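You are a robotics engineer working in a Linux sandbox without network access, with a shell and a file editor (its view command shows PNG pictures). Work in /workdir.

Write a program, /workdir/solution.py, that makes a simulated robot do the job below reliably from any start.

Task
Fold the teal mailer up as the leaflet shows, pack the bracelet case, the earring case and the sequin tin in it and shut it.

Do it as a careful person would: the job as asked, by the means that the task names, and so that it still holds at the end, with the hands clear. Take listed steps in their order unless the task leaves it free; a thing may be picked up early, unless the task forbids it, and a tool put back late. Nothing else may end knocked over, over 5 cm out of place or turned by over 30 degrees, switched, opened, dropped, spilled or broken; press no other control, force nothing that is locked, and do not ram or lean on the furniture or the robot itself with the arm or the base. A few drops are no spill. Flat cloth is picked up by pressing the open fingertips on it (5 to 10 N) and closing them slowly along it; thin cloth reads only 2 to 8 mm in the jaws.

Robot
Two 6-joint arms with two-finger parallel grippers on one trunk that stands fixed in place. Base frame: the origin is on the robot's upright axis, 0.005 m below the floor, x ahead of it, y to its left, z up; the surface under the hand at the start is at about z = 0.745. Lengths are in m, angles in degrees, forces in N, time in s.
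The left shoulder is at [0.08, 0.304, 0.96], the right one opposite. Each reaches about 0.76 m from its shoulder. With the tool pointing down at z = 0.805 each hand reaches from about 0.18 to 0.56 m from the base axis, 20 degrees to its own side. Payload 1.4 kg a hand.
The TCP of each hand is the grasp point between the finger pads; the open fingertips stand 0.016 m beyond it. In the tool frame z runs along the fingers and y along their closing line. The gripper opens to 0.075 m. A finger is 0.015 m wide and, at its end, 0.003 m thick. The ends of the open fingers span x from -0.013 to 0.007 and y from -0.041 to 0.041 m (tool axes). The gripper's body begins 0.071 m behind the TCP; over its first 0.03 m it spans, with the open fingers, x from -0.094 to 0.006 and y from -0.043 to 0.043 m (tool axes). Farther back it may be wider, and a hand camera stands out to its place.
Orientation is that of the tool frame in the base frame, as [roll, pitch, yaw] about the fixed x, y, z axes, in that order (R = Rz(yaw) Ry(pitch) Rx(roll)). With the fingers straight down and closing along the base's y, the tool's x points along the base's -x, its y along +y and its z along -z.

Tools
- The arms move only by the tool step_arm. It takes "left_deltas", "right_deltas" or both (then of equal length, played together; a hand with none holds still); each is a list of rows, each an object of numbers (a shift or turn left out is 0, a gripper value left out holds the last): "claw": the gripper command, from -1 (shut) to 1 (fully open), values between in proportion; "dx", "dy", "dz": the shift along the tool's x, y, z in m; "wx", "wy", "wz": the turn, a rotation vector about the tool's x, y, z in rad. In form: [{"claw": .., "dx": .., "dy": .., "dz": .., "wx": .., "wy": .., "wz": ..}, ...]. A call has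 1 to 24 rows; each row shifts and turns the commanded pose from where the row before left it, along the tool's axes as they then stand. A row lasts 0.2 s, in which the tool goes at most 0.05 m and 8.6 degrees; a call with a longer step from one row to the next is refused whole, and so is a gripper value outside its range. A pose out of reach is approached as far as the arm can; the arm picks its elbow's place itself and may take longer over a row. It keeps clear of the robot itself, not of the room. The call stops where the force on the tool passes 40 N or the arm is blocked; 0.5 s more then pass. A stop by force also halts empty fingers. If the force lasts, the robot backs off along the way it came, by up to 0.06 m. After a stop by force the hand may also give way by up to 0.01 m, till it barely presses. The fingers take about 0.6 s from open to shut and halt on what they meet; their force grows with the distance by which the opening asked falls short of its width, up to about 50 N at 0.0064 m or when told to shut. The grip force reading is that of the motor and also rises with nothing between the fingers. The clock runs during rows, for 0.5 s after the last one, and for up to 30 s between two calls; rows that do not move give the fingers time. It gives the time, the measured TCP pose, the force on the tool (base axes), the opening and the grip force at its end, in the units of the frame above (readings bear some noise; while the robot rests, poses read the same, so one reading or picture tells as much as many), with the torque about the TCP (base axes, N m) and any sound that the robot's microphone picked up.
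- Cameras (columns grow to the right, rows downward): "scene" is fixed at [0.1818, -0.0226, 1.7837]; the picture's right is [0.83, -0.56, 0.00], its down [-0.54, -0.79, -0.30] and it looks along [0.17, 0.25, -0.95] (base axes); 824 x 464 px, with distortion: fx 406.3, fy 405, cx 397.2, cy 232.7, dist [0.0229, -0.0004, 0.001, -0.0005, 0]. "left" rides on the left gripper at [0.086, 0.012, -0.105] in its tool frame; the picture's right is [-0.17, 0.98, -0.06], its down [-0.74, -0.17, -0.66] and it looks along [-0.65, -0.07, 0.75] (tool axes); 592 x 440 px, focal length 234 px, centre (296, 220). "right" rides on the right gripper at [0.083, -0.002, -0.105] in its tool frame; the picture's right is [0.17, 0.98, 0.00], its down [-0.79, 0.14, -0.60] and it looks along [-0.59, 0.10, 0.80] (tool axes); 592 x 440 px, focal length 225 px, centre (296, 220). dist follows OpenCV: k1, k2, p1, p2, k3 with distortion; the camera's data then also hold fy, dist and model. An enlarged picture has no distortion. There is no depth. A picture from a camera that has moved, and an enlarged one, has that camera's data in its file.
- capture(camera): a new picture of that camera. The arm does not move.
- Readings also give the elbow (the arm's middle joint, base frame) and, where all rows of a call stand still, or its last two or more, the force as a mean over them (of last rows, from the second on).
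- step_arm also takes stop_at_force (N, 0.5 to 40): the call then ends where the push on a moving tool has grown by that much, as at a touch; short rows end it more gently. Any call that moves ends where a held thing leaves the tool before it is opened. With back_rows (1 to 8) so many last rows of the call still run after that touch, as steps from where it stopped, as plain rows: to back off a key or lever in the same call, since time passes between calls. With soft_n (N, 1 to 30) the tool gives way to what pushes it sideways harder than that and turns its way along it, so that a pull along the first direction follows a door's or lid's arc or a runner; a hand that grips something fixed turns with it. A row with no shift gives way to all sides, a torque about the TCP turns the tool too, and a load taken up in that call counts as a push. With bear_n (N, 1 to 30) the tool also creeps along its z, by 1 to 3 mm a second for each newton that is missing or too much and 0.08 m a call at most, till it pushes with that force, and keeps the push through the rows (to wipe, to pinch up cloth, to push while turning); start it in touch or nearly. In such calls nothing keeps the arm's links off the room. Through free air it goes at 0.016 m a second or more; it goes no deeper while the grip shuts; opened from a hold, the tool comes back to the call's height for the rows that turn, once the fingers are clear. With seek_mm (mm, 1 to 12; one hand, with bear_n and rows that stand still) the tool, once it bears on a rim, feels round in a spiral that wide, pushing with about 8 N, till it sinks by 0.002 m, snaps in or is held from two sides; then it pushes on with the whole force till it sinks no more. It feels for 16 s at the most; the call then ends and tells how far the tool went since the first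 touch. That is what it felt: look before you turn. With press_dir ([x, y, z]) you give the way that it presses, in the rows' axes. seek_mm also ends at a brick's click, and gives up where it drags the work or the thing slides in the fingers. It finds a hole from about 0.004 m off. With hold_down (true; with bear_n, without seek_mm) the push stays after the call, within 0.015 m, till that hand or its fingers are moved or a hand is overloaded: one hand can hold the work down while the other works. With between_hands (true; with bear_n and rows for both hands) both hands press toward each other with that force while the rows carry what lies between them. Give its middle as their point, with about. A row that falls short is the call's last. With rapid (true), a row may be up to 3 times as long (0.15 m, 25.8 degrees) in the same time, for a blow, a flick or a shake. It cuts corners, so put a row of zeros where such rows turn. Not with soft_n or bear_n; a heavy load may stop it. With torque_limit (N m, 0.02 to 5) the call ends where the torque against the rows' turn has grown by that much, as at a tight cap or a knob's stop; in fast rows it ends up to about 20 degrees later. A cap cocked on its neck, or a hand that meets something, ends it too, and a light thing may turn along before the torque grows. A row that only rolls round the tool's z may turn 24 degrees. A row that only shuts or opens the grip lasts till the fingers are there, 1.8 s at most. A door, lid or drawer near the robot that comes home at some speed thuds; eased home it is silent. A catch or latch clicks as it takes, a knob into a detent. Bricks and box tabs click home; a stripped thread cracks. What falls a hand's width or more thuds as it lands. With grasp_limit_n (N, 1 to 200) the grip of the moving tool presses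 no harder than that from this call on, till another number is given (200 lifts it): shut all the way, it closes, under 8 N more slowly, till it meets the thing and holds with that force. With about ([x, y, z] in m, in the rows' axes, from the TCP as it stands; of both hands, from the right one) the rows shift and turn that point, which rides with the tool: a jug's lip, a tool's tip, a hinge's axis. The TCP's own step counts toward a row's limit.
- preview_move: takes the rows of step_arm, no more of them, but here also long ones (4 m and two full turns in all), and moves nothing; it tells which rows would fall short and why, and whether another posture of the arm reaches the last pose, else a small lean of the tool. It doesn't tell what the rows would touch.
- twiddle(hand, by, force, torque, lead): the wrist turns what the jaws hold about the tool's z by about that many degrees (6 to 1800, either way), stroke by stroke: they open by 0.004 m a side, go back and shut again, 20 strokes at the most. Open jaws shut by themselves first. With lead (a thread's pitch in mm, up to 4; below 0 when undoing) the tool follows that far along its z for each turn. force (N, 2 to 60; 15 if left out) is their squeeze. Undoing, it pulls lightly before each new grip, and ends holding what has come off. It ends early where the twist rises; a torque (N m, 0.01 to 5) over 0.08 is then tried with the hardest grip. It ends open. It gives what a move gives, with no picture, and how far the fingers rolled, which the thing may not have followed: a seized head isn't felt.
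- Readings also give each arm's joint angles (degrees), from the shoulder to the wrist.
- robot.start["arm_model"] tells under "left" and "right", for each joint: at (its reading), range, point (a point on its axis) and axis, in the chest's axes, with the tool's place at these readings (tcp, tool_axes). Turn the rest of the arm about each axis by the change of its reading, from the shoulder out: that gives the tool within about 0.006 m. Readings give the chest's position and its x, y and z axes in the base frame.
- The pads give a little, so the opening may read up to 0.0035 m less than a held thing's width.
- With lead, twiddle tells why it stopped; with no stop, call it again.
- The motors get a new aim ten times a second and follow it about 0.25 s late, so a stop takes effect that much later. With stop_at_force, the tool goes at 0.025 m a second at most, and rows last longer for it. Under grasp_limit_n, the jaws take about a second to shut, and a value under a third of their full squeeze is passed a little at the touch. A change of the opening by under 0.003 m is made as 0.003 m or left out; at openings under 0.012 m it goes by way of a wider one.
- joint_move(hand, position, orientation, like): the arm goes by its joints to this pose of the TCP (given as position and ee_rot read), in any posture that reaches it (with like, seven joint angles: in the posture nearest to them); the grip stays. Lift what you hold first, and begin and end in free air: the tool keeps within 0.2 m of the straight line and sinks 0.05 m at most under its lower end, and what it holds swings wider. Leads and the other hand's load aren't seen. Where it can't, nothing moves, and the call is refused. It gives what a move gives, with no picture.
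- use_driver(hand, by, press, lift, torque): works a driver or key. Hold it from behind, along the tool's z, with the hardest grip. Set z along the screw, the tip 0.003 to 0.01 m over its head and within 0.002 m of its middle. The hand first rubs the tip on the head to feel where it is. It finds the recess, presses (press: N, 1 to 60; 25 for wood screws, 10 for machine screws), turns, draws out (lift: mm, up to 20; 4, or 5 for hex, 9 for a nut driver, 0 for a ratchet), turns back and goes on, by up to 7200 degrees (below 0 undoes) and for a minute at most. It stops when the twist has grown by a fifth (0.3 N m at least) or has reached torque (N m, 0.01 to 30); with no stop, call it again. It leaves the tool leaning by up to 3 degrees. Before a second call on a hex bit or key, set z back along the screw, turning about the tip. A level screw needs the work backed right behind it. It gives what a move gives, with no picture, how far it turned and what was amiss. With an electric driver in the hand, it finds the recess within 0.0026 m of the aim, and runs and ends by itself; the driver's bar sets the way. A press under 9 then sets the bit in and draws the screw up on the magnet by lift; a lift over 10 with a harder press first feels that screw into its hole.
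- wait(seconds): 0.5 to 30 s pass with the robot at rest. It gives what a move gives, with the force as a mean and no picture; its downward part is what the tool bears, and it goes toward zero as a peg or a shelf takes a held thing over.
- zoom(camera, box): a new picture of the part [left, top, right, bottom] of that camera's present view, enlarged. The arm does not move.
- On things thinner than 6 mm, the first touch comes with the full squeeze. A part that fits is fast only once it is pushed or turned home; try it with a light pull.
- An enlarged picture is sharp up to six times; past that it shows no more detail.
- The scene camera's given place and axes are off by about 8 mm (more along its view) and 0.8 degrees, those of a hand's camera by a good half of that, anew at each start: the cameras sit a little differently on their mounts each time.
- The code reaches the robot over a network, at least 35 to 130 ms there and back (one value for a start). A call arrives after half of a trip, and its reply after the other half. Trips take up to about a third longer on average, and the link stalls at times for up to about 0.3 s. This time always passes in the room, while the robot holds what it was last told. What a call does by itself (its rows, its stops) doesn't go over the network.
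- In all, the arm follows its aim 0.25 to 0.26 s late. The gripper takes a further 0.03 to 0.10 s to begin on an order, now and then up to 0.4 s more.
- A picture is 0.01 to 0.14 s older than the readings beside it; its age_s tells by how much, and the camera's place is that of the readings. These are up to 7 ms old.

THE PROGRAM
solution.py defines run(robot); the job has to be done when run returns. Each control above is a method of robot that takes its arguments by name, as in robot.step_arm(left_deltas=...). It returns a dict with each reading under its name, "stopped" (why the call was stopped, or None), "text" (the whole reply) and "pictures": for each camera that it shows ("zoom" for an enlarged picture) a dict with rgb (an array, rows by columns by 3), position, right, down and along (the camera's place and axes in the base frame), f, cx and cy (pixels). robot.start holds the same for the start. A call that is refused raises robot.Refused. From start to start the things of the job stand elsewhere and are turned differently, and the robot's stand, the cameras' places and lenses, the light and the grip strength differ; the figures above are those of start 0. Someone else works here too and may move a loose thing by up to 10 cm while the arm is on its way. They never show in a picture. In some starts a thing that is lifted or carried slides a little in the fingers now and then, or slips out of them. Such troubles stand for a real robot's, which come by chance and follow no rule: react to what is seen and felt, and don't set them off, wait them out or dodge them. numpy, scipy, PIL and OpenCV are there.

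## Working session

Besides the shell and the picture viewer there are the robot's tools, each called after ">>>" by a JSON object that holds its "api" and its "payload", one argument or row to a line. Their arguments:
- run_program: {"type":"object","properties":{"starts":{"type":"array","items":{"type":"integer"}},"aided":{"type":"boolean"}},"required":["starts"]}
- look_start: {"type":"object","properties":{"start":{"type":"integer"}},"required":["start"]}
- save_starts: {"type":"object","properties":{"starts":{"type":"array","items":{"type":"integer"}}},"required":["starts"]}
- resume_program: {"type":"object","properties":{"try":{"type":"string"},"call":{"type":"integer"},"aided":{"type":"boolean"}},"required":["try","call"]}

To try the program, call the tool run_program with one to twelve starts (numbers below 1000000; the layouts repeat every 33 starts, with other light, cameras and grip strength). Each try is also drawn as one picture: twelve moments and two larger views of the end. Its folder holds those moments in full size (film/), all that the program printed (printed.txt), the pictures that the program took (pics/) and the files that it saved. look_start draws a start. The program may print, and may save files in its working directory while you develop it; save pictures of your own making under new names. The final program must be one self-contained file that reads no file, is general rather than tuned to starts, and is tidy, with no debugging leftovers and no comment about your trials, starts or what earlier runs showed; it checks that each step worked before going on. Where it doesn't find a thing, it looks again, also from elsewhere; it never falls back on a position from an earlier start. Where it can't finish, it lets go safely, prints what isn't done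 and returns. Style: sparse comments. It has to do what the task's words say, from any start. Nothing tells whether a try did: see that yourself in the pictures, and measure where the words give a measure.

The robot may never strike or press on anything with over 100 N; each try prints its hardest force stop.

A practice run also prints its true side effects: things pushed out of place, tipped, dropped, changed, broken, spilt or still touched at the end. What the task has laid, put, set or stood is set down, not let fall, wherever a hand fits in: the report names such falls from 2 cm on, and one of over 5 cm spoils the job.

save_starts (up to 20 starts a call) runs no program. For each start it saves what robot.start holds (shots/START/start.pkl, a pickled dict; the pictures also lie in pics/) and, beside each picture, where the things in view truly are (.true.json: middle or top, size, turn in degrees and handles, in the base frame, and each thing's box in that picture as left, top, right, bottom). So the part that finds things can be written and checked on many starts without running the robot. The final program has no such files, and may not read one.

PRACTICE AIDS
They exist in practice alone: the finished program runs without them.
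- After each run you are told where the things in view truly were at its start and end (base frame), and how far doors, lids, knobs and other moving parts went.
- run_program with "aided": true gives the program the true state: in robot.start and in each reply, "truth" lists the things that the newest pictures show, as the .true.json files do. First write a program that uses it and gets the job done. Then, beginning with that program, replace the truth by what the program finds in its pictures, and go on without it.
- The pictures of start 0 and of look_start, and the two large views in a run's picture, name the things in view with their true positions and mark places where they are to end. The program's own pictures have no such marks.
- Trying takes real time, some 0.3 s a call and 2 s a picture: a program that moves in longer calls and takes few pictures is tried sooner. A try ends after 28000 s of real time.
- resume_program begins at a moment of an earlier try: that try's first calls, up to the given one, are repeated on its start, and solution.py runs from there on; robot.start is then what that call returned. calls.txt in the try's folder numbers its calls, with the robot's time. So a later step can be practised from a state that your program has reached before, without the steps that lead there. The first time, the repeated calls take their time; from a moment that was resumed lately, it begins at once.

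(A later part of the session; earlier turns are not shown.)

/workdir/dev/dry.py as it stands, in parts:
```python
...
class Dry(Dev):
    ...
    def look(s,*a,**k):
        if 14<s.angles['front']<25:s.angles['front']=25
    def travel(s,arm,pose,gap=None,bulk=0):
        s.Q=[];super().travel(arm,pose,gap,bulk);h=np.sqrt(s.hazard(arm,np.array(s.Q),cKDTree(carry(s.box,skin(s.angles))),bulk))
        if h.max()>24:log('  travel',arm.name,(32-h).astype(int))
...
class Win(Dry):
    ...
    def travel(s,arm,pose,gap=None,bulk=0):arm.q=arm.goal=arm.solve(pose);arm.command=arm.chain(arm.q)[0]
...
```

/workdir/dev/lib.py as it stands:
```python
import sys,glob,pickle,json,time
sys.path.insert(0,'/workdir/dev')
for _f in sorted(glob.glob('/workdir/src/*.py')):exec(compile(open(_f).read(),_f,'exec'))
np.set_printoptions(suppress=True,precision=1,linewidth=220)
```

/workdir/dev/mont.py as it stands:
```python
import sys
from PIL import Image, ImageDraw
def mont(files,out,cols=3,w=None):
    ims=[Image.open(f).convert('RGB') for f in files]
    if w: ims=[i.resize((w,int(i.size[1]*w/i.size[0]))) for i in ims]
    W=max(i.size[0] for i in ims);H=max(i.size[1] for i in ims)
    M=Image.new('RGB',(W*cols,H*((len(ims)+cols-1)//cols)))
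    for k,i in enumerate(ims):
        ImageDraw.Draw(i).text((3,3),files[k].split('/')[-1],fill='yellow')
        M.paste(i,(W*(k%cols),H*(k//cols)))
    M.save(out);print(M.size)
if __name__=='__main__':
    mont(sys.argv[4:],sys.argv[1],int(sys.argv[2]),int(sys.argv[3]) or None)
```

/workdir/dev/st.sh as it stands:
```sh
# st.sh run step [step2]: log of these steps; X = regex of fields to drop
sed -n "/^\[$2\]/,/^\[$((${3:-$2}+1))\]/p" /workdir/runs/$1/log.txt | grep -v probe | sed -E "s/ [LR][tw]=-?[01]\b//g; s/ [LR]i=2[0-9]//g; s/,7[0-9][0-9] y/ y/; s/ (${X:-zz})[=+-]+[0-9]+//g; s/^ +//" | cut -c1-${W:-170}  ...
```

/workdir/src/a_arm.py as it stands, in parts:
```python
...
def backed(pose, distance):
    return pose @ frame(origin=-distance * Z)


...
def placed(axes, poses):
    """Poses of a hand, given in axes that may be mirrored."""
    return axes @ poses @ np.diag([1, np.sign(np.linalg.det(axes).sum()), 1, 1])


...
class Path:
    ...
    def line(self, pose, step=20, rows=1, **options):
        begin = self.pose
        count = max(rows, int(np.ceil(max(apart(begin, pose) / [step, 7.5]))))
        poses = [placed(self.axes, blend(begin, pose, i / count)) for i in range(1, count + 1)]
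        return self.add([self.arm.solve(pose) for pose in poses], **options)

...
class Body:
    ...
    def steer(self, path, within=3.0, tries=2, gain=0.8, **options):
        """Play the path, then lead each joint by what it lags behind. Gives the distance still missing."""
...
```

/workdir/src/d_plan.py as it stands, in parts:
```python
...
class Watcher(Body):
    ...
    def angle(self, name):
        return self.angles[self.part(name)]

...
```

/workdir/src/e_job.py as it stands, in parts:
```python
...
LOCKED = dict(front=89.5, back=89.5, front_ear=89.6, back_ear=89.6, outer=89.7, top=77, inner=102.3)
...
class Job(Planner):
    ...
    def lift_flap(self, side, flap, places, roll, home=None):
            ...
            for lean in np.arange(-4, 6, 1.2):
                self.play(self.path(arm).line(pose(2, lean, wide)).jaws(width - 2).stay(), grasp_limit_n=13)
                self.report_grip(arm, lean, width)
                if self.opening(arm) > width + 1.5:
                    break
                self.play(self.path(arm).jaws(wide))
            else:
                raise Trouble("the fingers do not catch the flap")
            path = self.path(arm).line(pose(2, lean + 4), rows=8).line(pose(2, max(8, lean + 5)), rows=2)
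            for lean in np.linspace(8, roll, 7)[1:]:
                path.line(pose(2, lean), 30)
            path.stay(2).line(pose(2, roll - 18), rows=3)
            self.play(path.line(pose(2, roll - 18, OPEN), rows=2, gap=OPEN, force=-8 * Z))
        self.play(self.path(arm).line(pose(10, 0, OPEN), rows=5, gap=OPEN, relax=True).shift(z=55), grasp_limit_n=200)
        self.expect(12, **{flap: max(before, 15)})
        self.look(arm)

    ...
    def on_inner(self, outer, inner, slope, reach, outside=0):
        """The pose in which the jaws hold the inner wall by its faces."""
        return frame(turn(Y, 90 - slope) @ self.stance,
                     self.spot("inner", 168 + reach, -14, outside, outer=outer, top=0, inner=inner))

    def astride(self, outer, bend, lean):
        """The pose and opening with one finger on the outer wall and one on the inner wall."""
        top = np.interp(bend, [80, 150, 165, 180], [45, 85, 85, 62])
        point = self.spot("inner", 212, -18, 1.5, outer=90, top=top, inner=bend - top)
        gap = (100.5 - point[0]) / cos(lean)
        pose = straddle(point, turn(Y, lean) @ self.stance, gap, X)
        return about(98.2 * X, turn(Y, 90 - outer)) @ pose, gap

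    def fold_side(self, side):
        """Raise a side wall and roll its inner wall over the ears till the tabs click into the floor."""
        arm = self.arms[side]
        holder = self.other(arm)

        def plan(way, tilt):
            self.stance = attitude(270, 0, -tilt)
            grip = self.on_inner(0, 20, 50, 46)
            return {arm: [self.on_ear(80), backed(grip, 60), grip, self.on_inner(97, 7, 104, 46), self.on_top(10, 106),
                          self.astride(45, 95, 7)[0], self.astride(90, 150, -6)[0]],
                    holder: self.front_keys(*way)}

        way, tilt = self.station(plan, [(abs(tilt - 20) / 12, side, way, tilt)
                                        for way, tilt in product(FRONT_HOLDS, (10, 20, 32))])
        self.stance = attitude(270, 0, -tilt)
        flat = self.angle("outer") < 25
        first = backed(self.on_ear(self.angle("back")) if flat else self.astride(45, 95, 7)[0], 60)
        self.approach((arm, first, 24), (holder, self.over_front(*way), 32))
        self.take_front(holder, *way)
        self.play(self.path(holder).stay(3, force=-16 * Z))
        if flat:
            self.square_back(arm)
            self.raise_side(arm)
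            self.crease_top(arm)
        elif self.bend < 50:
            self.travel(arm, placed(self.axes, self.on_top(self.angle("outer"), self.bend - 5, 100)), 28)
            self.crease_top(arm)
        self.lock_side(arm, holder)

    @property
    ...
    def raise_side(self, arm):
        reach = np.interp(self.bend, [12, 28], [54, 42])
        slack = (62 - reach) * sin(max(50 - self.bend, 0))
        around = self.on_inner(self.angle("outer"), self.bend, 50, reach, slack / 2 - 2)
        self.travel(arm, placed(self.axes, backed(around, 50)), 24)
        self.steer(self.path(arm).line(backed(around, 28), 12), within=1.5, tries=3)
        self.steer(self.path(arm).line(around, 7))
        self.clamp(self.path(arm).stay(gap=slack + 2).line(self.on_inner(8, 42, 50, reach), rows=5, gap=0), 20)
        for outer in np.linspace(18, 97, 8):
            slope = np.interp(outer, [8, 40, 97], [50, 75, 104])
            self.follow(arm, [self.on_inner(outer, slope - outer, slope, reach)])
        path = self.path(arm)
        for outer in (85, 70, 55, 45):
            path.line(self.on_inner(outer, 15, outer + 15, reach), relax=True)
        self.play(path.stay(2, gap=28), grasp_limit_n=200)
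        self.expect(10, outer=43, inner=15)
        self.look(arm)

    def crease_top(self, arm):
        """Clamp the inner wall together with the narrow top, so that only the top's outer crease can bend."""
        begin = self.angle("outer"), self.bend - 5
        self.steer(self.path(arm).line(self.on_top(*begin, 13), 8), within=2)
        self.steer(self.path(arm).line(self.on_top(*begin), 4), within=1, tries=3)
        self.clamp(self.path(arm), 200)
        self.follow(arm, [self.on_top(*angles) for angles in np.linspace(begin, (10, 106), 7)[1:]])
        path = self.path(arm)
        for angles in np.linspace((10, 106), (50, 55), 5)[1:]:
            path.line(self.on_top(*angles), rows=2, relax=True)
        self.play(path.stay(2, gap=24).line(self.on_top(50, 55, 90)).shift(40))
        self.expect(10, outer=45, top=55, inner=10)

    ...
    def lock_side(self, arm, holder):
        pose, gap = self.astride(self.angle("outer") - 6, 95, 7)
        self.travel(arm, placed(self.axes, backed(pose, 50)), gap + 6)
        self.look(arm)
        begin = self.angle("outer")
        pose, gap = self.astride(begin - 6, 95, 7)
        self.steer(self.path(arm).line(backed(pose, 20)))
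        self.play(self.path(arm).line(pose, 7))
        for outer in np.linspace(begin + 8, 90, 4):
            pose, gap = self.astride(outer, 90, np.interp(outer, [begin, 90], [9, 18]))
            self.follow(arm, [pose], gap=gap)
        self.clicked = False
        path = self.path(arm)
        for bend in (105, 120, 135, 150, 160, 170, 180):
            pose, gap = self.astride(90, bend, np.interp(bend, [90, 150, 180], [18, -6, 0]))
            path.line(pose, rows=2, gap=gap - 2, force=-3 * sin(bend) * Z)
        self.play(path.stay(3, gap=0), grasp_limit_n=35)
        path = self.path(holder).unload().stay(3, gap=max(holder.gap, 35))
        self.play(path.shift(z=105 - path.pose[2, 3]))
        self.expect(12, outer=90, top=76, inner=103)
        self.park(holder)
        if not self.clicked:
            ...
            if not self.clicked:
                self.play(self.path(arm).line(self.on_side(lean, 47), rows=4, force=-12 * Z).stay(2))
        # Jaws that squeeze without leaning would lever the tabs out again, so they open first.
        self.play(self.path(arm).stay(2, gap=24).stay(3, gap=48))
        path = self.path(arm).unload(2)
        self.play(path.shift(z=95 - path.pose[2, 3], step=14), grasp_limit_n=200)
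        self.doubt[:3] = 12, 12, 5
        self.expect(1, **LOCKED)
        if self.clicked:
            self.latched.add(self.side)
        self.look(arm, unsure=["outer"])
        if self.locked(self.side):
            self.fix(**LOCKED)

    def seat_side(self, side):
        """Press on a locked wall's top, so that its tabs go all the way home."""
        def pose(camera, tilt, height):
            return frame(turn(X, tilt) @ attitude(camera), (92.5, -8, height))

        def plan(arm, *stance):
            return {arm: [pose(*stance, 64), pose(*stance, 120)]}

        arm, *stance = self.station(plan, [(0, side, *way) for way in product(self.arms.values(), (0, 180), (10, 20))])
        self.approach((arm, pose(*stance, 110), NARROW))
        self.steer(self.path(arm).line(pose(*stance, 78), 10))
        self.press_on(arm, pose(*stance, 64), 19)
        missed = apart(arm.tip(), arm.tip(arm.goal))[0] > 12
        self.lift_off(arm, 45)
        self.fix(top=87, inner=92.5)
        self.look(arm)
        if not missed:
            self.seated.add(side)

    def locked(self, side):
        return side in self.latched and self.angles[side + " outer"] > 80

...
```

```bash
cd /workdir; P=runs/118_start17/pics; python3 dev/mont.py /tmp/m.png 3 600 $P/607_zoom.png $P/609_zoom.png $P/610_left.png $P/612_zoom.png $P/613_left.png $P/616_left.png; cat src/b_model.py | sed -n 1,70p
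```

```text
(1800, 890)


# ------------------------------------------------------------------ mailer
# Its axes: u to its right, v toward the lid, z up; the origin lies in the middle of the floor's card.

HALF_CARD = 1.3


def mirrored(half):
    return half + [(-u, v) for u, v in reversed(half)]


def cut_panels():
    """Each panel of the blank: its parent, its hinge's place and outward way, and its outline in mm."""
    panels = {
        "floor": (None, 0, X, mirrored([(98.2, -61.5), (98.2, 61.5)])),
        "front": ("floor", 61.5, -Y, mirrored([(4, -114.8), (9, -119.5), (10.3, -124.5), (95.3, -124.5),
                                               (95.3, -61.5)])),
        "back": ("floor", 61.5, Y, mirrored([(95.3, 61.5), (95.3, 124.5)])),
        "lid": ("back", 124.5, Y, mirrored([(87.3, 124.5), (87.3, 243.9)])),
        "tuck": ("lid", 243.9, Y, mirrored([(82.5, 243.9), (82.5, 276), (81.3, 284), (77, 291.5),
                                            (69, 297.7), (59, 300)])),
    }
    ear = [(95.3, 65), (149, 65), (153, 69), (153, 107), (128.5, 120.5), (95.3, 122.5)]
    wing = [(87.3, 127), (96, 128.5), (105, 133), (113, 139), (123, 149.5), (141, 177.5), (141, 218),
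            (87.3, 236.5)]
    for side, sign in (("left", -1), ("right", 1)):
        for name, parent, place, outline in (
                ("front ear", "front", 95.3, [(u, -v) for u, v in reversed(ear)]),
                ("back ear", "back", 95.3, ear),
                ("wing", "lid", 87.3, wing),
                ("outer", "floor", 98.2, [(98.2, -62.8), (161.2, -62.8), (161.2, 62.8), (98.2, 62.8)]),
                ("top", side + " outer", 161.2, [(161.2, -59), (168, -59), (168, 59), (161.2, 59)]),
                ("inner", side + " top", 168, [(168, -58.7), (230, -56), (230, 56), (168, 58.7)])):
            panels[f"{side} {name}"] = (parent, place, sign * X, [(sign * u, v) for u, v in outline][::sign])
    return panels


PANELS = cut_panels()
NAMES = list(PANELS)
HINGES = NAMES[1:]
OUTLINES = [np.pad(np.array(outline, float), ((0, 0), (0, 1))) for *_, outline in PANELS.values()]


def draw_blank():
    """A map of the flat blank that gives each panel's index, at two cells a mm."""
    cells = np.full((1280, 1280), -1, np.int16)
    for index, outline in enumerate(OUTLINES):
        cv2.fillPoly(cells, [np.int32(2 * outline[:, :2] + 640.5)], index)
    return cells


BLANK = draw_blank()


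def panel_at(points):
    cells = np.clip(2 * points[..., :2] + 640.5, 0, 1279).astype(int)
    return BLANK[cells[..., 1], cells[..., 0]]


def trace_edges(spacing=5):
    """Points along the panels' outlines, their outward directions and their panels."""
    points, outward, owners = [], [], []
    for index, outline in enumerate(OUTLINES):
        for a, b in zip(outline, np.roll(outline, -1, 0)):
            count = int(length(b - a) / spacing)
            points += [a + (b - a) * (i + 0.5) / count for i in range(count)]
            outward += [np.cross(unit(b - a), Z)] * count
            owners += [index] * count
    return np.array(points), np.array(outward), np.array(owners)
```

View /tmp/m.png

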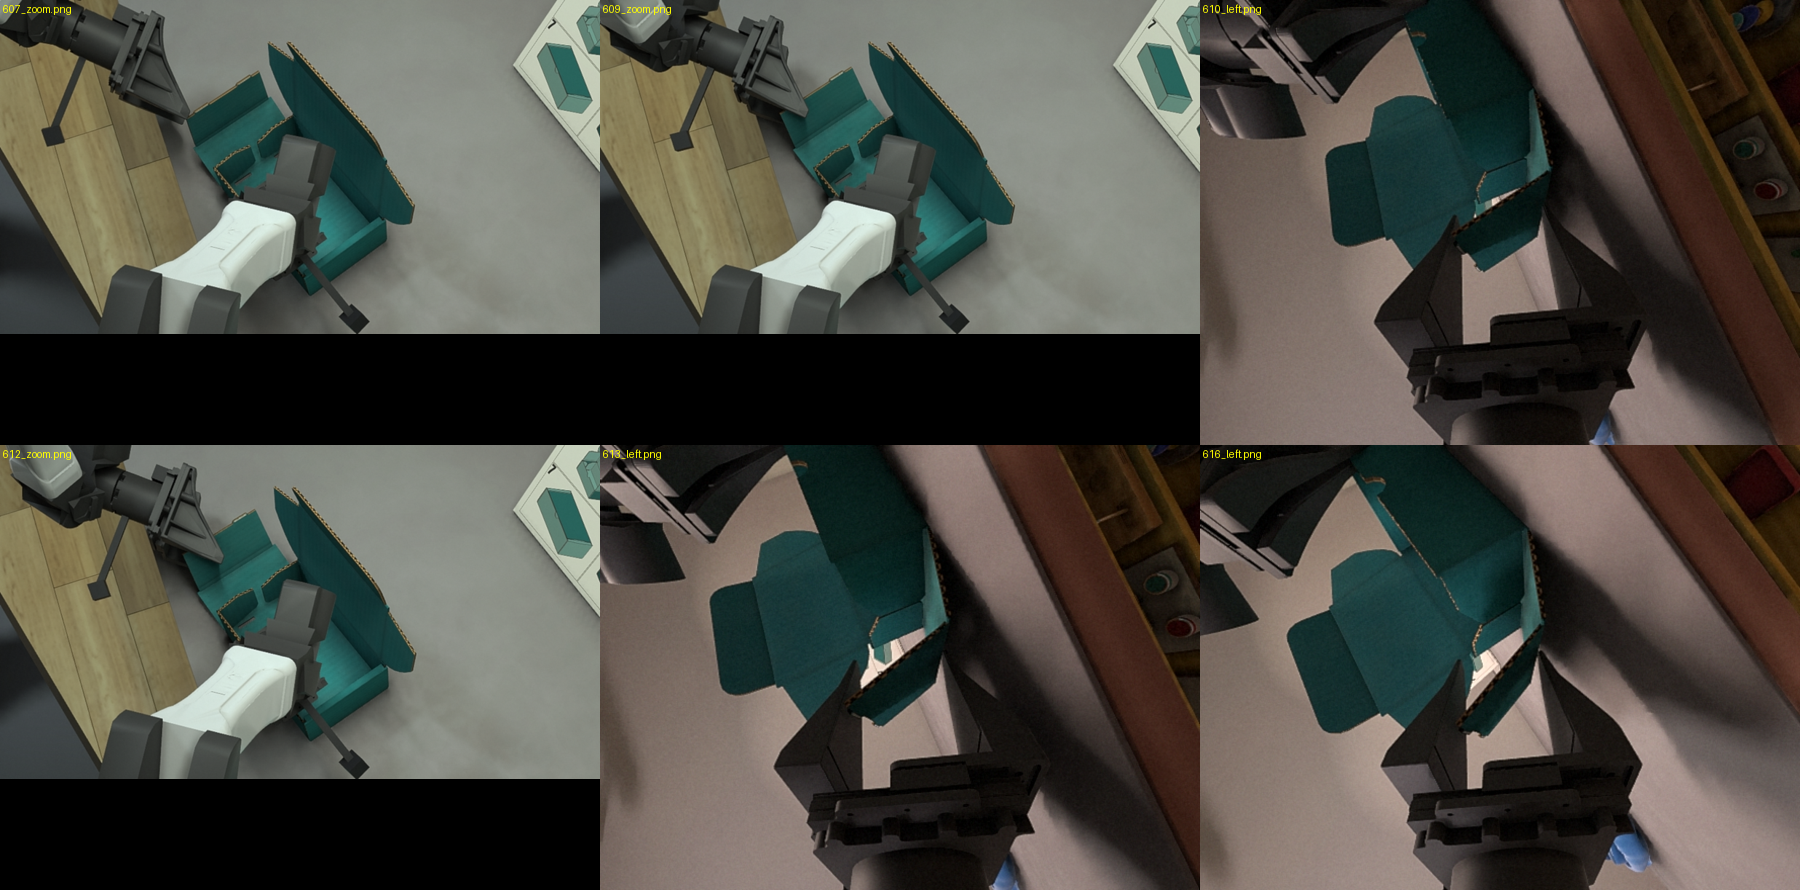

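```bash
cd /workdir; X='[LR][bf]e|L|T' N=14 bash dev/st.sh 117_start17 13;  X='[LR][bf]e|L|T' N=12 bash dev/st.sh 117_start16 13; cat dev/jl.py; python3 dev/jl.py 117_start17 535 558
```

```text
[13] lock the left wall #494 t=1000 real=1467
station 39>5 L428,98,-86
#498 438,101 y-77 B=88 F=89 Ri=100 Ro=90 Rt=80 |560,0.95 e-1,0,0
#507 441,96 y-85 B=88 F=90 Ri=100 Rt=80 |569,0.94 e-0,0,-1 Lt-5
station 1 l 32
#512 441,96 y-85 F=90 Ri=100 Ro=90 Rt=80 |855,0.85 e-2,-0,-0 Lt-5
#536 444,98 y-85 F=90 Li=16 Lo=42 Ri=100 Ro=90 Rt=80 |670,0.93 e-2,-2,0
#551 445,97 y-85 F=89 Li=6 Lo=31 Lt=54 Ri=100 Ro=90 Rt=80 |626,0.94 e-1,-1,-0
#571 438,30 y-84 B=89 F=88 Li=8 Lo=14 Lt=54 Rt=80 |755,0.91 e-2,-1,0 Lt-10 Li+9
station 3 l 32
#576 438,30 y-84 F=88 Li=8 Lo=14 Lt=54 Ri=100 Ro=90 Rt=80 |853,0.86 e-1,-1,0 Lt-9 Li+10
#602 443,31 y-84 F=90 Li=2 Lo=38 Lt=37 Ri=100 Ro=90 Rt=80 |716,0.94 e-3,-0,0 Li-4
#618 444,31 y-85 F=89 Li=3 Lo=30 Lt=56 Ri=100 Ro=90 Rt=80 |648,0.95 e-1,-1,1
#626 !! stopped in row 11 (left hand): the force on the tool passed its limit at 40 N (the readings are from after the stop); the commanded pose is now the measured one
[13] lock the left wall #475 t=957 real=1433
station 38>5 L411,103,-92
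#479 414,89 y-86 B=88 F=90 Ri=98 Ro=90 Rt=82 |395,0.85 e3,-0,0
#487 413,93 y-94 B=88 F=90 Ri=98 Ro=90 Rt=82 |366,0.82 e3,-2,0
station 1 l 32
#492 413,93 y-94 F=90 Ri=98 Ro=90 Rt=82 |769,0.80 e-1,2,0 Lt-5
#517 415,95 y-93 t1 F=91 Li=17 Lo=42 Ri=98 Ro=90 Rt=82 |486,0.86 e-4,1,0
#532 417,95 y-93 F=90 Li=13 Lo=30 Lt=51 Ri=98 Ro=90 Rt=82 |492,0.87 e-4,-1,-0
#553 381,94 y-96 B=89 F=90 Li=34 Lo=14 Lt=71 Rt=82 |608,0.91 e2,1,1 Lt-18 Li+15
station 3 l 32
#558 381,94 y-96 F=90 Li=34 Lo=14 Lt=71 Ri=98 Ro=90 Rt=82 |790,0.81 e1,1,0 Lt-16 Li+16
TROUBLE Trouble('the jaws missed the card') clamp:317<raise_side:423<fold_side:391<attempt:837
"""jl.py run a b: tip pose (mailer axes), lag, per call"""
import sys,glob,os;sys.path.insert(0,'/workdir/dev');os.chdir('/tmp');from w import *
d=f'/workdir/runs/{sys.argv[1]}/';lo,hi=map(int,sys.argv[2:4])
D=[pickle.load(open(f,'rb')) for f in sorted(glob.glob(d+'ck*.pkl'))];D=[x for x in D if x[0]<=lo][-1][2]
L=pickle.load(open([f for f in sorted(glob.glob(d+'look_*.pkl')) if int(f[-8:-4])>lo][0],'rb'));AX=L['prior'][0]@np.diag([SIGN[L['side']],1,1,1.]);o=[];last=None
for l in open(d+'joints.txt'):
    n,a,fn,goal,q,*_=json.loads(l)
    if lo<=n<=hi:
        A=D['arms'][a];p,g=(carry(invert(AX),A.tip(np.array(x))[:3,3]) for x in(q,goal));o.append((f'\n{fn} {a[0]} ' if (fn,a)!=last else '')+f'#{n} %d,%d,%d(%d,%d,%d)'%(*np.round(p),*np.round(p-g)));last=fn,a
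print(' '.join(o))

crease_top l #537 152,-17,50(0,-2,-2) #538 152,-14,51(0,0,0) #539 145,-14,40(0,0,-1) #540 145,-14,41(0,0,0) 
clamp l #541 142,-13,45(-2,1,4) 
crease_top l #542 138,-11,49(-11,3,12) #543 144,-10,44(-9,4,13) #544 159,-11,22(3,3,-4) #545 161,-11,20(2,3,-1) #546 162,-11,14(1,3,-1) #547 161,-11,14(-2,3,5) #548 158,-13,134(0,1,1) 
travel l #549 168,-47,78(0,-2,-1) 
lock_side l #552 161,-24,54(1,1,2) #553 151,-8,47(7,7,0) #554 140,-8,55(6,6,-3) #555 120,-8,70(6,6,4) #556 94,-6,76(0,9,11) #557 68,-6,74(-6,9,13) #558 101,-5,48(6,10,26)
```

```bash
cd /workdir; cat dev/ed.py; cat > /tmp/e1.py <<'EOF'
import sys;sys.path.insert(0,'/workdir/dev')
from ed import *
F='/workdir/src/e_job.py'
s=open(F).read()
def rep(a,b):
    global s
    assert s.count(a)==1,(s.count(a),a)
    s=s.replace(a,b)
rep('''        self.travel(arm, placed(self.axes, backed(pose, 50)), gap + 6)
        self.look(arm)
        begin = self.angle("outer")
        pose, gap = self.astride(begin - 6, 95, 7)
        self.steer(self.path(arm).line(backed(pose, 20)))
''','''        self.travel(arm, placed(self.axes, backed(pose, 75)), gap + 6)
        self.look(arm)
        begin = self.angle("outer")
        pose, gap = self.astride(begin - 6, 95, 7)
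        self.steer(self.path(arm).line(backed(pose, 55)).line(backed(pose, 25), 12))
''')
rep('''        self.clicked = False
        path = self.path(arm)
        for bend in''','''        path = self.path(arm)
        for bend in''')
rep('''        if self.clicked:
            self.latched.add(self.side)
        self.look(arm, unsure=["outer"])
        if self.locked(self.side):
            self.fix(**LOCKED)
''','')
rep('''        self.lock_side(arm, holder)
''','''        self.clicked, upright = False, self.angle("outer") > 80
        try:
            self.lock_side(arm, holder)
        finally:
            if self.clicked or upright:
                self.latched.add(side)
        self.look(arm, unsure=["outer"])
        if self.locked(side):
            self.fix(**LOCKED)
''')
rep('''        self.fix(top=87, inner=92.5)''','''        self.fix(**LOCKED | dict(top=87, inner=92.5))''')
rep('''        reach = np.interp(self.bend, [12, 28], [54, 42])
        slack = (62 - reach) * sin(max(50 - self.bend, 0))
        around = self.on_inner(self.angle("outer"), self.bend, 50, reach, slack / 2 - 2)
''','''        begin = self.angle("outer")
        reach, least = np.interp(self.bend, [12, 28], [54, 42]), np.clip(begin + self.bend, 50, 104)
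        slack = (62 - reach) * sin(max(50 - self.bend, 0))
        around = self.on_inner(begin, self.bend, least, reach, slack / 2 - 2)
        held = self.on_inner(begin + 8, least - begin - 8, least, reach)
''')
rep('''.line(self.on_inner(8, 42, 50, reach), rows=5, gap=0), 20)
        for outer in np.linspace(18, 97, 8):
            slope = np.interp(outer, [8, 40, 97], [50, 75, 104])
''','''.line(held, rows=5, gap=0), 20)
        for outer in np.linspace(begin + 18, 97, 8):
            slope = max(np.interp(outer, [8, 40, 97], [50, 75, 104]), least)
''')
open(F,'w').write(s)
EOF
python3 /tmp/e1.py; cat dev/why.py; X='[LR][bf]e|[LR][ito]' N=14 bash dev/st.sh 117_start10 22
```

```text
import glob
def sub(a,b,count=1):
    hits=[f for f in sorted(glob.glob('/workdir/src/*.py'))+['/workdir/dev/w.py'] if a in open(f).read()]
    assert len(hits)==1,(hits,a[:80])
    t=open(hits[0]).read();assert count==0 or t.count(a)==count,(t.count(a),a[:80]);open(hits[0],'w').write(t.replace(a,b))
def method(name,new):
    """replace a whole def"""
    import re
    for f in sorted(glob.glob('/workdir/src/*.py')):
        t=open(f).read();m=re.search(r'^( *)def '+name+r'\(',t,re.M)
        if m:
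            e=re.compile(r'\n+(?= {0,%d}[^ \n])|\n*\Z'%len(m[1])).search(t,m.end());open(f,'w').write(t[:m.start()]+new.strip('\n')+t[e.start():]);return
    raise KeyError(name)
"""why.py run step lookno: costs of each variant at the place believed after that look, and a map of the best cost"""
exec(open('/workdir/dev/vt.py').read().split("if __name__")[0])
import w
r,step,n=sys.argv[1],int(sys.argv[2]),int(sys.argv[3])
_,T,S=pickle.load(open(f'runs/{r}/ck{step:02d}.pkl','rb'));S['latched']=S.pop('locked',S.get('latched'))
class K(Job):
    def station(s,plan,variants,home=HOME,**k):
        s.failed=[];print('at',place_of(s.box),'edge',s.room.edge,'board',place_of(s.board))
        def show(B):
          for extra,s.side,*A in variants:
            P={a:placed(s.mirror,np.array(k)) for a,k in plan(*A).items()};o=''
            for a,p in P.items():
                e=a.ease(B@p,22*(p[:,2,3:]<3));i=e.argmin();q=a.inverse(B@p[i]);m=np.minimum(q-a.limits[:,0],a.limits[:,1]-q);o+=f' {a.name[0]}{e[i]:.0f}@{i}'+(f'j{m.argmin()}' if m.min()<=e[i]+.01 else 'body')
            c=s.strain(P,B[None])[0]
            if c<2000:print(s.side[0],'crowd %d strain %d risk %d'%(s.crowding(B[None])[0],c,s.risk(P,B[None])[0]),o)
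        show(s.box);*ways,fm=s.haulage(home[2]);c,i,p=s.rate(plan,variants,home,*ways);print('best',c,i,p);show(level(*p,s.box[2,3]))
        for yaw in map(float,sys.argv[4:]):
            print('yaw',yaw,'y=',*range(80,400,30))
            for x in range(340,520,20):print(x,*['%3d'%min(999,s.rate(plan,variants,home,np.array([[x,y,yaw]]))[0]) for y in range(80,400,30)])
        sys.exit()
J=K.__new__(K);J.__dict__=S
if n:J.box,J.angles,J.doubt=load(f'{r}:{n}')['prior']
list(J.steps())[step][1]()
[22] shut the lid #755 t=1408 real=2167
station 0 l l
#758 404,128 y-76 B=90 L=-11 Lw=93 Rw=94 T=56 |436,0.93 e1,1,-0
#779 403,128 y-76 B=91 F=89 L=91 Lw=93 Rw=94 T=89 |652,0.92 e-1,-2,-0 L-9
station 2 l l
#782 403,128 y-76 B=91 F=89 L=91 Lw=93 Rw=94 T=89 |472,0.90 e-1,-1,-0 L-7
#789 403,128 y-76 B=91 F=89 L=91 Lw=93 Rw=94 T=89 |647,0.89 e-0,-2,-0 L-9 Rw+4
station 4 l l
#792 403,128 y-76 B=91 F=89 L=91 Lw=93 Rw=94 T=89 |447,0.90 e-1,-1,-0 L-8 Rw+5
#799 403,128 y-76 B=91 F=89 L=91 Lw=93 Rw=94 T=89 |652,0.90 e-2,-2,-0 L-9 Rw+7
station 6 l l
#802 403,128 y-76 B=91 F=89 L=91 Lw=93 Rw=94 T=89 |458,0.90 e-1,-1,-0 L-8 Rw+9
#809 403,128 y-76 B=91 F=89 L=91 Lw=93 Rw=94 T=89 |693,0.91 e-2,-2,-0 L-8 Rw+12
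station 8 l l
```

```bash
cd /workdir; sed -n 70,110p src/b_model.py; sed -n 1,175p src/c_sight.py
```

```text
    return np.array(points), np.array(outward), np.array(owners)


def lineage(name):
    return [name] + lineage(PANELS[name][0]) if name else []


EDGE, EDGE_OUT, EDGE_PANEL = trace_edges()
EDGE_NEIGHBOUR = panel_at(EDGE + EDGE_OUT)
HANGS_ON = np.array([[hinge in lineage(name) for hinge in HINGES] for name in NAMES])
SKIN = np.vstack([(EDGE - EDGE_OUT)[::4], np.mgrid[-220:221:20, -115:300:20, :1].reshape(3, -1).T])
SKIN = SKIN[panel_at(SKIN) >= 0]


def fold(angles):
    """The pose of each panel in the mailer's axes for these hinge angles."""
    poses = {}
    for name, (parent, place, outward, _) in PANELS.items():
        hinge = about(place * outward, turn(np.cross(outward, Z), angles.get(name, 0.0)))
        poses[name] = poses[parent] @ hinge if parent else np.eye(4)
    return np.array(list(poses.values()))


def each(matrices, vectors):
    return (matrices[:, :3, :3] @ vectors[..., None])[..., 0]


def skin(angles):
    """Points all over the folded card."""
    poses = fold(angles)[panel_at(SKIN)]
    return each(poses, SKIN) + poses[:, :3, 3]


def cast(panels, origin, rays):
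    """How far each ray goes till it meets a panel."""
    starts = each(panels.swapaxes(1, 2), origin - panels[:, :3, 3])[:, None]
    ways = rays @ panels[:, :3, :3]
    distance = -starts[..., 2] / (ways[..., 2] + 1e-9)
    met = panel_at(starts + distance[..., None] * ways) == np.arange(len(panels))[:, None]
    return np.where(met & (distance > 0), distance, np.inf).min(0)


# ------------------------------------------------------------------- sight

def tint(rgb):
    """Red and blue against green, as logarithms."""
    light = np.log(rgb.astype(np.float32) + 8)
    return light[..., ::2] - light[..., 1:2]


def grey_of(picture):
    colours = tint(picture["rgb"])
    return np.median(colours[(picture["rgb"].max(-1) > 70) & (np.abs(colours[..., 0]) < 0.4)], axis=0)


def pick(image, pixels, outside=0):
    """The image's values at these pixels."""
    grid = np.float32(pixels).reshape(-1, *pixels.shape[-2:])
    values = cv2.remap(image, grid, None, cv2.INTER_LINEAR, borderValue=outside)
    return values.reshape(pixels.shape[:-1] + image.shape[2:])


def project(lens, points):
    """Pixels of points that are given in a camera's axes."""
    x, y = np.moveaxis(np.clip(points[..., :2] / np.maximum(points[..., 2:], 1), -3, 3), -1, 0)
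    k1, k2, p1, p2, k3 = np.zeros(5) if lens.get("dist") is None else lens["dist"]
    square = x * x + y * y
    bulge = 1 + square * (k1 + square * (k2 + square * k3)) + 2 * (p1 * y + p2 * x)
    return np.stack([(x * bulge + p2 * square) * lens["f"] + lens["cx"] - 0.5,
                     (y * bulge + p1 * square) * lens.get("fy", lens["f"]) + lens["cy"] - 0.5], -1)


class View:
    """A picture, the pose of its camera, and how far that pose may be off (mm, degrees)."""

    def __init__(self, picture, pose, doubt, grey, balls):
        self.picture, self.pose, self.doubt = picture, pose, np.repeat(doubt, 3)
        self.rgb = cv2.GaussianBlur(picture["rgb"].astype(np.float32), (0, 0), 0.7)
        self.tint = tint(self.rgb) - np.float32(grey)
        self.teal = np.clip((-self.tint[..., 0] - 0.15) / 0.2, 0, 1)
        self.green = np.maximum(self.rgb[..., 1] - self.rgb[..., 0] * np.float32(np.exp(-grey[0])), 0)
        y, x = np.indices(self.teal.shape)[:, 2::4, 2::4] + 0.5
        self.rays = unit(np.stack([x - picture["cx"], y - picture["cy"], 0 * x + picture["f"]], -1))
        self.hidden = self.covered(balls)

    def pixels(self, points):
        return project(self.picture, carry(invert(self.pose), points))

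    def covered(self, balls):
        """Where these balls stand in the way."""
        middles, radii = carry(invert(self.pose), balls[:, :3]), balls[:, 3]
        tangent = (middles ** 2).sum(1) - radii ** 2
        apart_from_lens = tangent > 30 ** 2
        met = (self.rays @ middles[apart_from_lens].T > np.sqrt(tangent[apart_from_lens])).any(-1)
        return cv2.resize(cv2.dilate(np.float32(met), np.ones((3, 3))), self.teal.shape[::-1])

    def mismatch(self, panels):
        """How much of the picture is teal beside these panels, or not teal on them, as a share of its teal."""
        seen = self.hidden[2::4, 2::4] < 0.5
        teal = self.teal[2::4, 2::4][seen]
        return np.abs(teal - np.isfinite(cast(panels, np.zeros(3), self.rays[seen]))).sum() / (teal.sum() + 800)

    def edges(self, box, angles, change, span):
        """The edge points in sight.

        For each: how it shifts with each unknown, how well each shift suits, its panel, its share of the
        picture's edge there, and whether it is bound to show.
        """
        into = invert(self.pose @ nudge(change))
        panels = into @ box @ fold(angles)
        own = panels[EDGE_PANEL]
        points, outward, normal = each(own, EDGE) + own[:, :3, 3], each(own, EDGE_OUT), own[:, :3, 2]
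        facing = -(unit(points) * normal).sum(1)
        face = normal * np.sign(facing)[:, None]
        cut = EDGE_NEIGHBOUR < 0
        bared = cut & ((unit(points) * outward).sum(1) < -0.3)
        points = points + HALF_CARD * face
        pixels = project(self.picture, points)
        rates = np.stack([project(self.picture, points + axis) - pixels for axis in np.eye(3)], 1)
        across = unit((np.cross(normal, outward)[..., None] * rates).sum(1)[:, ::-1] * [1, -1])
        across *= np.sign(((outward[..., None] * rates).sum(1) * across).sum(1))[:, None]
        slope = (rates * across[:, None]).sum(-1)

        def depth(shift):
            return cast(panels, np.zeros(3), unit(points + shift * unit(slope)))

        lone = np.isinf(depth(3.5)) & np.isinf(depth(7))
        bent = (normal * panels[EDGE_NEIGHBOUR, :3, 2]).sum(1) < cos(35)
        keep = ((cut | bent) & (bared | (np.abs(facing) > 0.08)) & (points[:, 2] > 30) & (depth(-2.5) < np.inf)
                & (depth(0) > length(points) - 6) & (pick(self.hidden, pixels, 1) < 0.5))
        keep[0] |= not keep.any()

        axes = np.vstack([panels[0, :3, 2], each(panels[1:], np.cross([PANELS[n][2] for n in HINGES], Z))])
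        pivots = each(panels, np.array([place * way for _, place, way, _ in PANELS.values()])) + panels[:, :3, 3]
        turning = np.radians((np.cross(axes, points[:, None] - pivots) * slope[:, None]).sum(-1))
        turning[:, 1:] *= HANGS_ON[EDGE_PANEL]
        shifts = np.c_[slope @ panels[0, :3, :2], turning, -slope, np.radians(np.cross(slope, points))]
        pixels, ends = pixels[keep], (lone | bared)[keep]
        shares = 1 / np.exp(-cdist(pixels, pixels, "sqeuclidean") / 32).sum(1)
        profiles = self.profiles(pixels, across[keep], span, ends[:, None], lone[keep, None])
        return shifts[keep], profiles, EDGE_PANEL[keep], shares, ends

    def profiles(self, pixels, across, span, ends, lone):
        """How much like the card's edge the picture looks, each half pixel along these lines."""
        line = pixels[:, None] + np.arange(-span - 4, span + 4.1, 0.5)[:, None] * across[:, None]
        green, teal, hidden = pick(self.green, line), pick(self.teal, line), pick(self.hidden, line, 1)

        def at(values, shift):
            return values[:, 8 + shift:values.shape[1] - 8 + shift]

        drop = (at(green, -2) - at(green, 2)) / (np.maximum(at(green, -5), at(green, 5)) + 8)
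        match = np.where(ends, np.maximum(drop, 0), np.abs(drop)) * at(teal, -5) * (1 - 0.8 * lone * at(teal, 8))
        return np.where(at(hidden, 0) > 0.5, 0.1, np.tanh(match))


def search(shifts, profiles, state, doubt):
    """The change of the unknowns that puts the most edge points on edges."""
    middle, rows = profiles.shape[1] // 2, np.arange(len(profiles))[:, None]
    width = middle // 8 | 1
    merit = np.pad(cv2.blur(cv2.dilate(np.float32(profiles), np.ones((1, width))), (width, 1)), ((0, 0), (1, 1)))
    singles = np.eye(len(state))[:, None] * np.linspace(-3, 3, 61)[:, None]
    places = np.array(list(product(np.linspace(-2.5, 2.5, 15), repeat=3))) @ np.eye(len(state))[:3]
    step = np.zeros(len(state))
    for moves in [places, *singles[3:3 + len(HINGES)], places / 5]:
        trials = step + moves * doubt
        cells = np.clip(2 * shifts @ trials.T + middle + 1.5, 0, 2 * middle + 2).astype(int)
        step = trials[np.argmax(merit[rows, cells].sum(0) - (((state + trials) / doubt) ** 2).sum(1))]
    return step


def polish(shifts, profiles, state, doubt):
    """The change of the unknowns that brings edge points onto the nearest edges, and the doubt that is left."""
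    middle, rows = profiles.shape[1] // 2, np.arange(len(profiles))
    peak = np.argmax((profiles * (1 - 0.4 * np.abs(np.linspace(-1, 1, 2 * middle + 1))))[:, 1:-1], 1) + 1
    before, best, after = (profiles[rows, peak + k] for k in (-1, 0, 1))
    miss = (peak - middle + np.clip((after - before) / np.maximum(4 * best - 2 * before - 2 * after, 1e-3), -1, 1)) / 2
    step = np.zeros(len(state))
    for _ in range(4):
        weight = (best > 0.15) * best / (1 + (middle / 6) ** 2) / (1 + ((miss - shifts @ step) * 8 / middle) ** 2)
        spread = np.linalg.inv(shifts.T * weight @ shifts + np.diag(doubt ** -2.0))
        step = spread @ (shifts.T * weight @ miss - state / doubt ** 2)
    return step, np.sqrt(np.diag(spread)), best


class Fit:
    """The mailer's model laid on the edges in some views. The doubt is that of its x, y, yaw and hinges."""

    def __init__(self, views, box, angles, doubt):
        count = len(doubt)
        doubt = np.concatenate([doubt] + [view.doubt for view in views])
        state = np.zeros(len(doubt))
        for span in (60, 40, 24, 12, 7, 4, 3):
            self.box = box @ level(*state[:3])
            self.angles = {name: angles[name] + change for name, change in zip(HINGES, state[3:])}
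            changes = state[count:].reshape(-1, 6)
            self.cameras = [view.pose @ nudge(change) for view, change in zip(views, changes)]
            found = [view.edges(self.box, self.angles, change, span) for view, change in zip(views, changes)]
            shifts = np.vstack([np.c_[own[:, :count], np.kron(which, own[:, count:])]
                                for which, (own, *_) in zip(np.eye(len(views)), found)])
            _, profiles, panels, shares, ends = map(np.concatenate, zip(*found))
            if span > 20:
                state += search(shifts, profiles, state, doubt)
            else:
                step, left, match = polish(shifts, profiles, state, doubt)
                state += step
        shown = np.clip((match - 0.1) / 0.2, 0, 1)
        merit = shares * (shown - np.where(ends, 0.65, 0.42))
        self.doubt, self.share = left[:count], np.average(shown, weights=shares * ends + 1e-9)
        self.suspicion = -(merit * ends) @ HANGS_ON[panels]
        mismatch = sum(view.mismatch(invert(camera) @ self.box @ fold(self.angles))
                       for view, camera in zip(views, self.cameras))
        self.score = merit.sum() - 300 * mismatch
        self.matched = int(shown.sum())
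```

```bash
cd /workdir; cat dev/vt.py; python3 dev/vt.py 117_start10:779
```

```text
exec(open('/workdir/dev/lib.py').read())
import os;os.makedirs('/tmp/vt',exist_ok=True);os.chdir('/tmp/vt');from w import LONG,SHORT;os.chdir('/workdir')
SH={n:SHORT[LONG[n]] for n in HINGES}
def load(f):
    if not os.path.exists(f):r,n=f.split(':');f=glob.glob(f'runs/{r}*/*_{int(n):04d}.pkl')[0]
    D=pickle.load(open(f,'rb'));V=[]
    for name,p,pose,doubt,grey,balls,_ in D['shots']:
        p=dict(p);p['rgb']=cv2.imdecode(p['rgb'],1);b=balls.copy();b[len(MOUNTS):,3]+=6 if name=='scene' else 2;V.append(View(p,pose,doubt,grey,b))
    D['views']=V;D['T']={n:D['truth']['teal mailer '+LONG[n]]['now'] for n in HINGES if 'teal mailer '+LONG[n] in D['truth']};D['f']=f;return D
def errs(D,fit,thr=3.5):
    return f'{fit.matched},{fit.share:.2f} '+' '.join(f"{SH[n]}{t:.0f}{fit.angles[n]-t:+.0f}({fit.doubt[3+HINGES.index(n)]:.1f})" for n,t in D['T'].items() if abs(fit.angles[n]-t)>thr)
def draw(D,fit,out='dev/a.png',H=600):
    ims=[]
    for v,c in zip(D['views'],fit.cameras):
        k=H/v.rgb.shape[0];im=np.float32(v.picture['rgb']);im=255*(im/255)**.7;im[...,0]+=25*v.hidden;im=cv2.resize(np.uint8(im.clip(0,255))[...,::-1],None,fx=k,fy=k,interpolation=cv2.INTER_CUBIC)
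        for A,col in((fit.angles|D['T'],(0,255,255)),(fit.angles,(0,0,255))):
            P=invert(c)@fit.box@fold(A);own=P[EDGE_PANEL];pts=each(own,EDGE)+own[:,:3,3];vis=cast(P,np.zeros(3),unit(pts))>length(pts)-6
            for x,y in project(v.picture,pts[vis&(pts[:,2]>30)]):cv2.circle(im,(int((x+.5)*k),int((y+.5)*k)),1,col,-1)
        ims.append(im[:,int(im.shape[1]*.15):int(im.shape[1]*.85)] if im.shape[1]>1.5*H else im)
    cv2.imwrite(out,np.hstack(ims))
def refit(D):
    box,ang,doubt=D['prior'];return Fit(D['views'],box,ang,np.hypot(doubt,DRIFT))
if __name__=='__main__':
    D=load(sys.argv[1]);f=refit(D);print(errs(D,f));draw(D,f)
661,0.90 L91-9(0.8)
```

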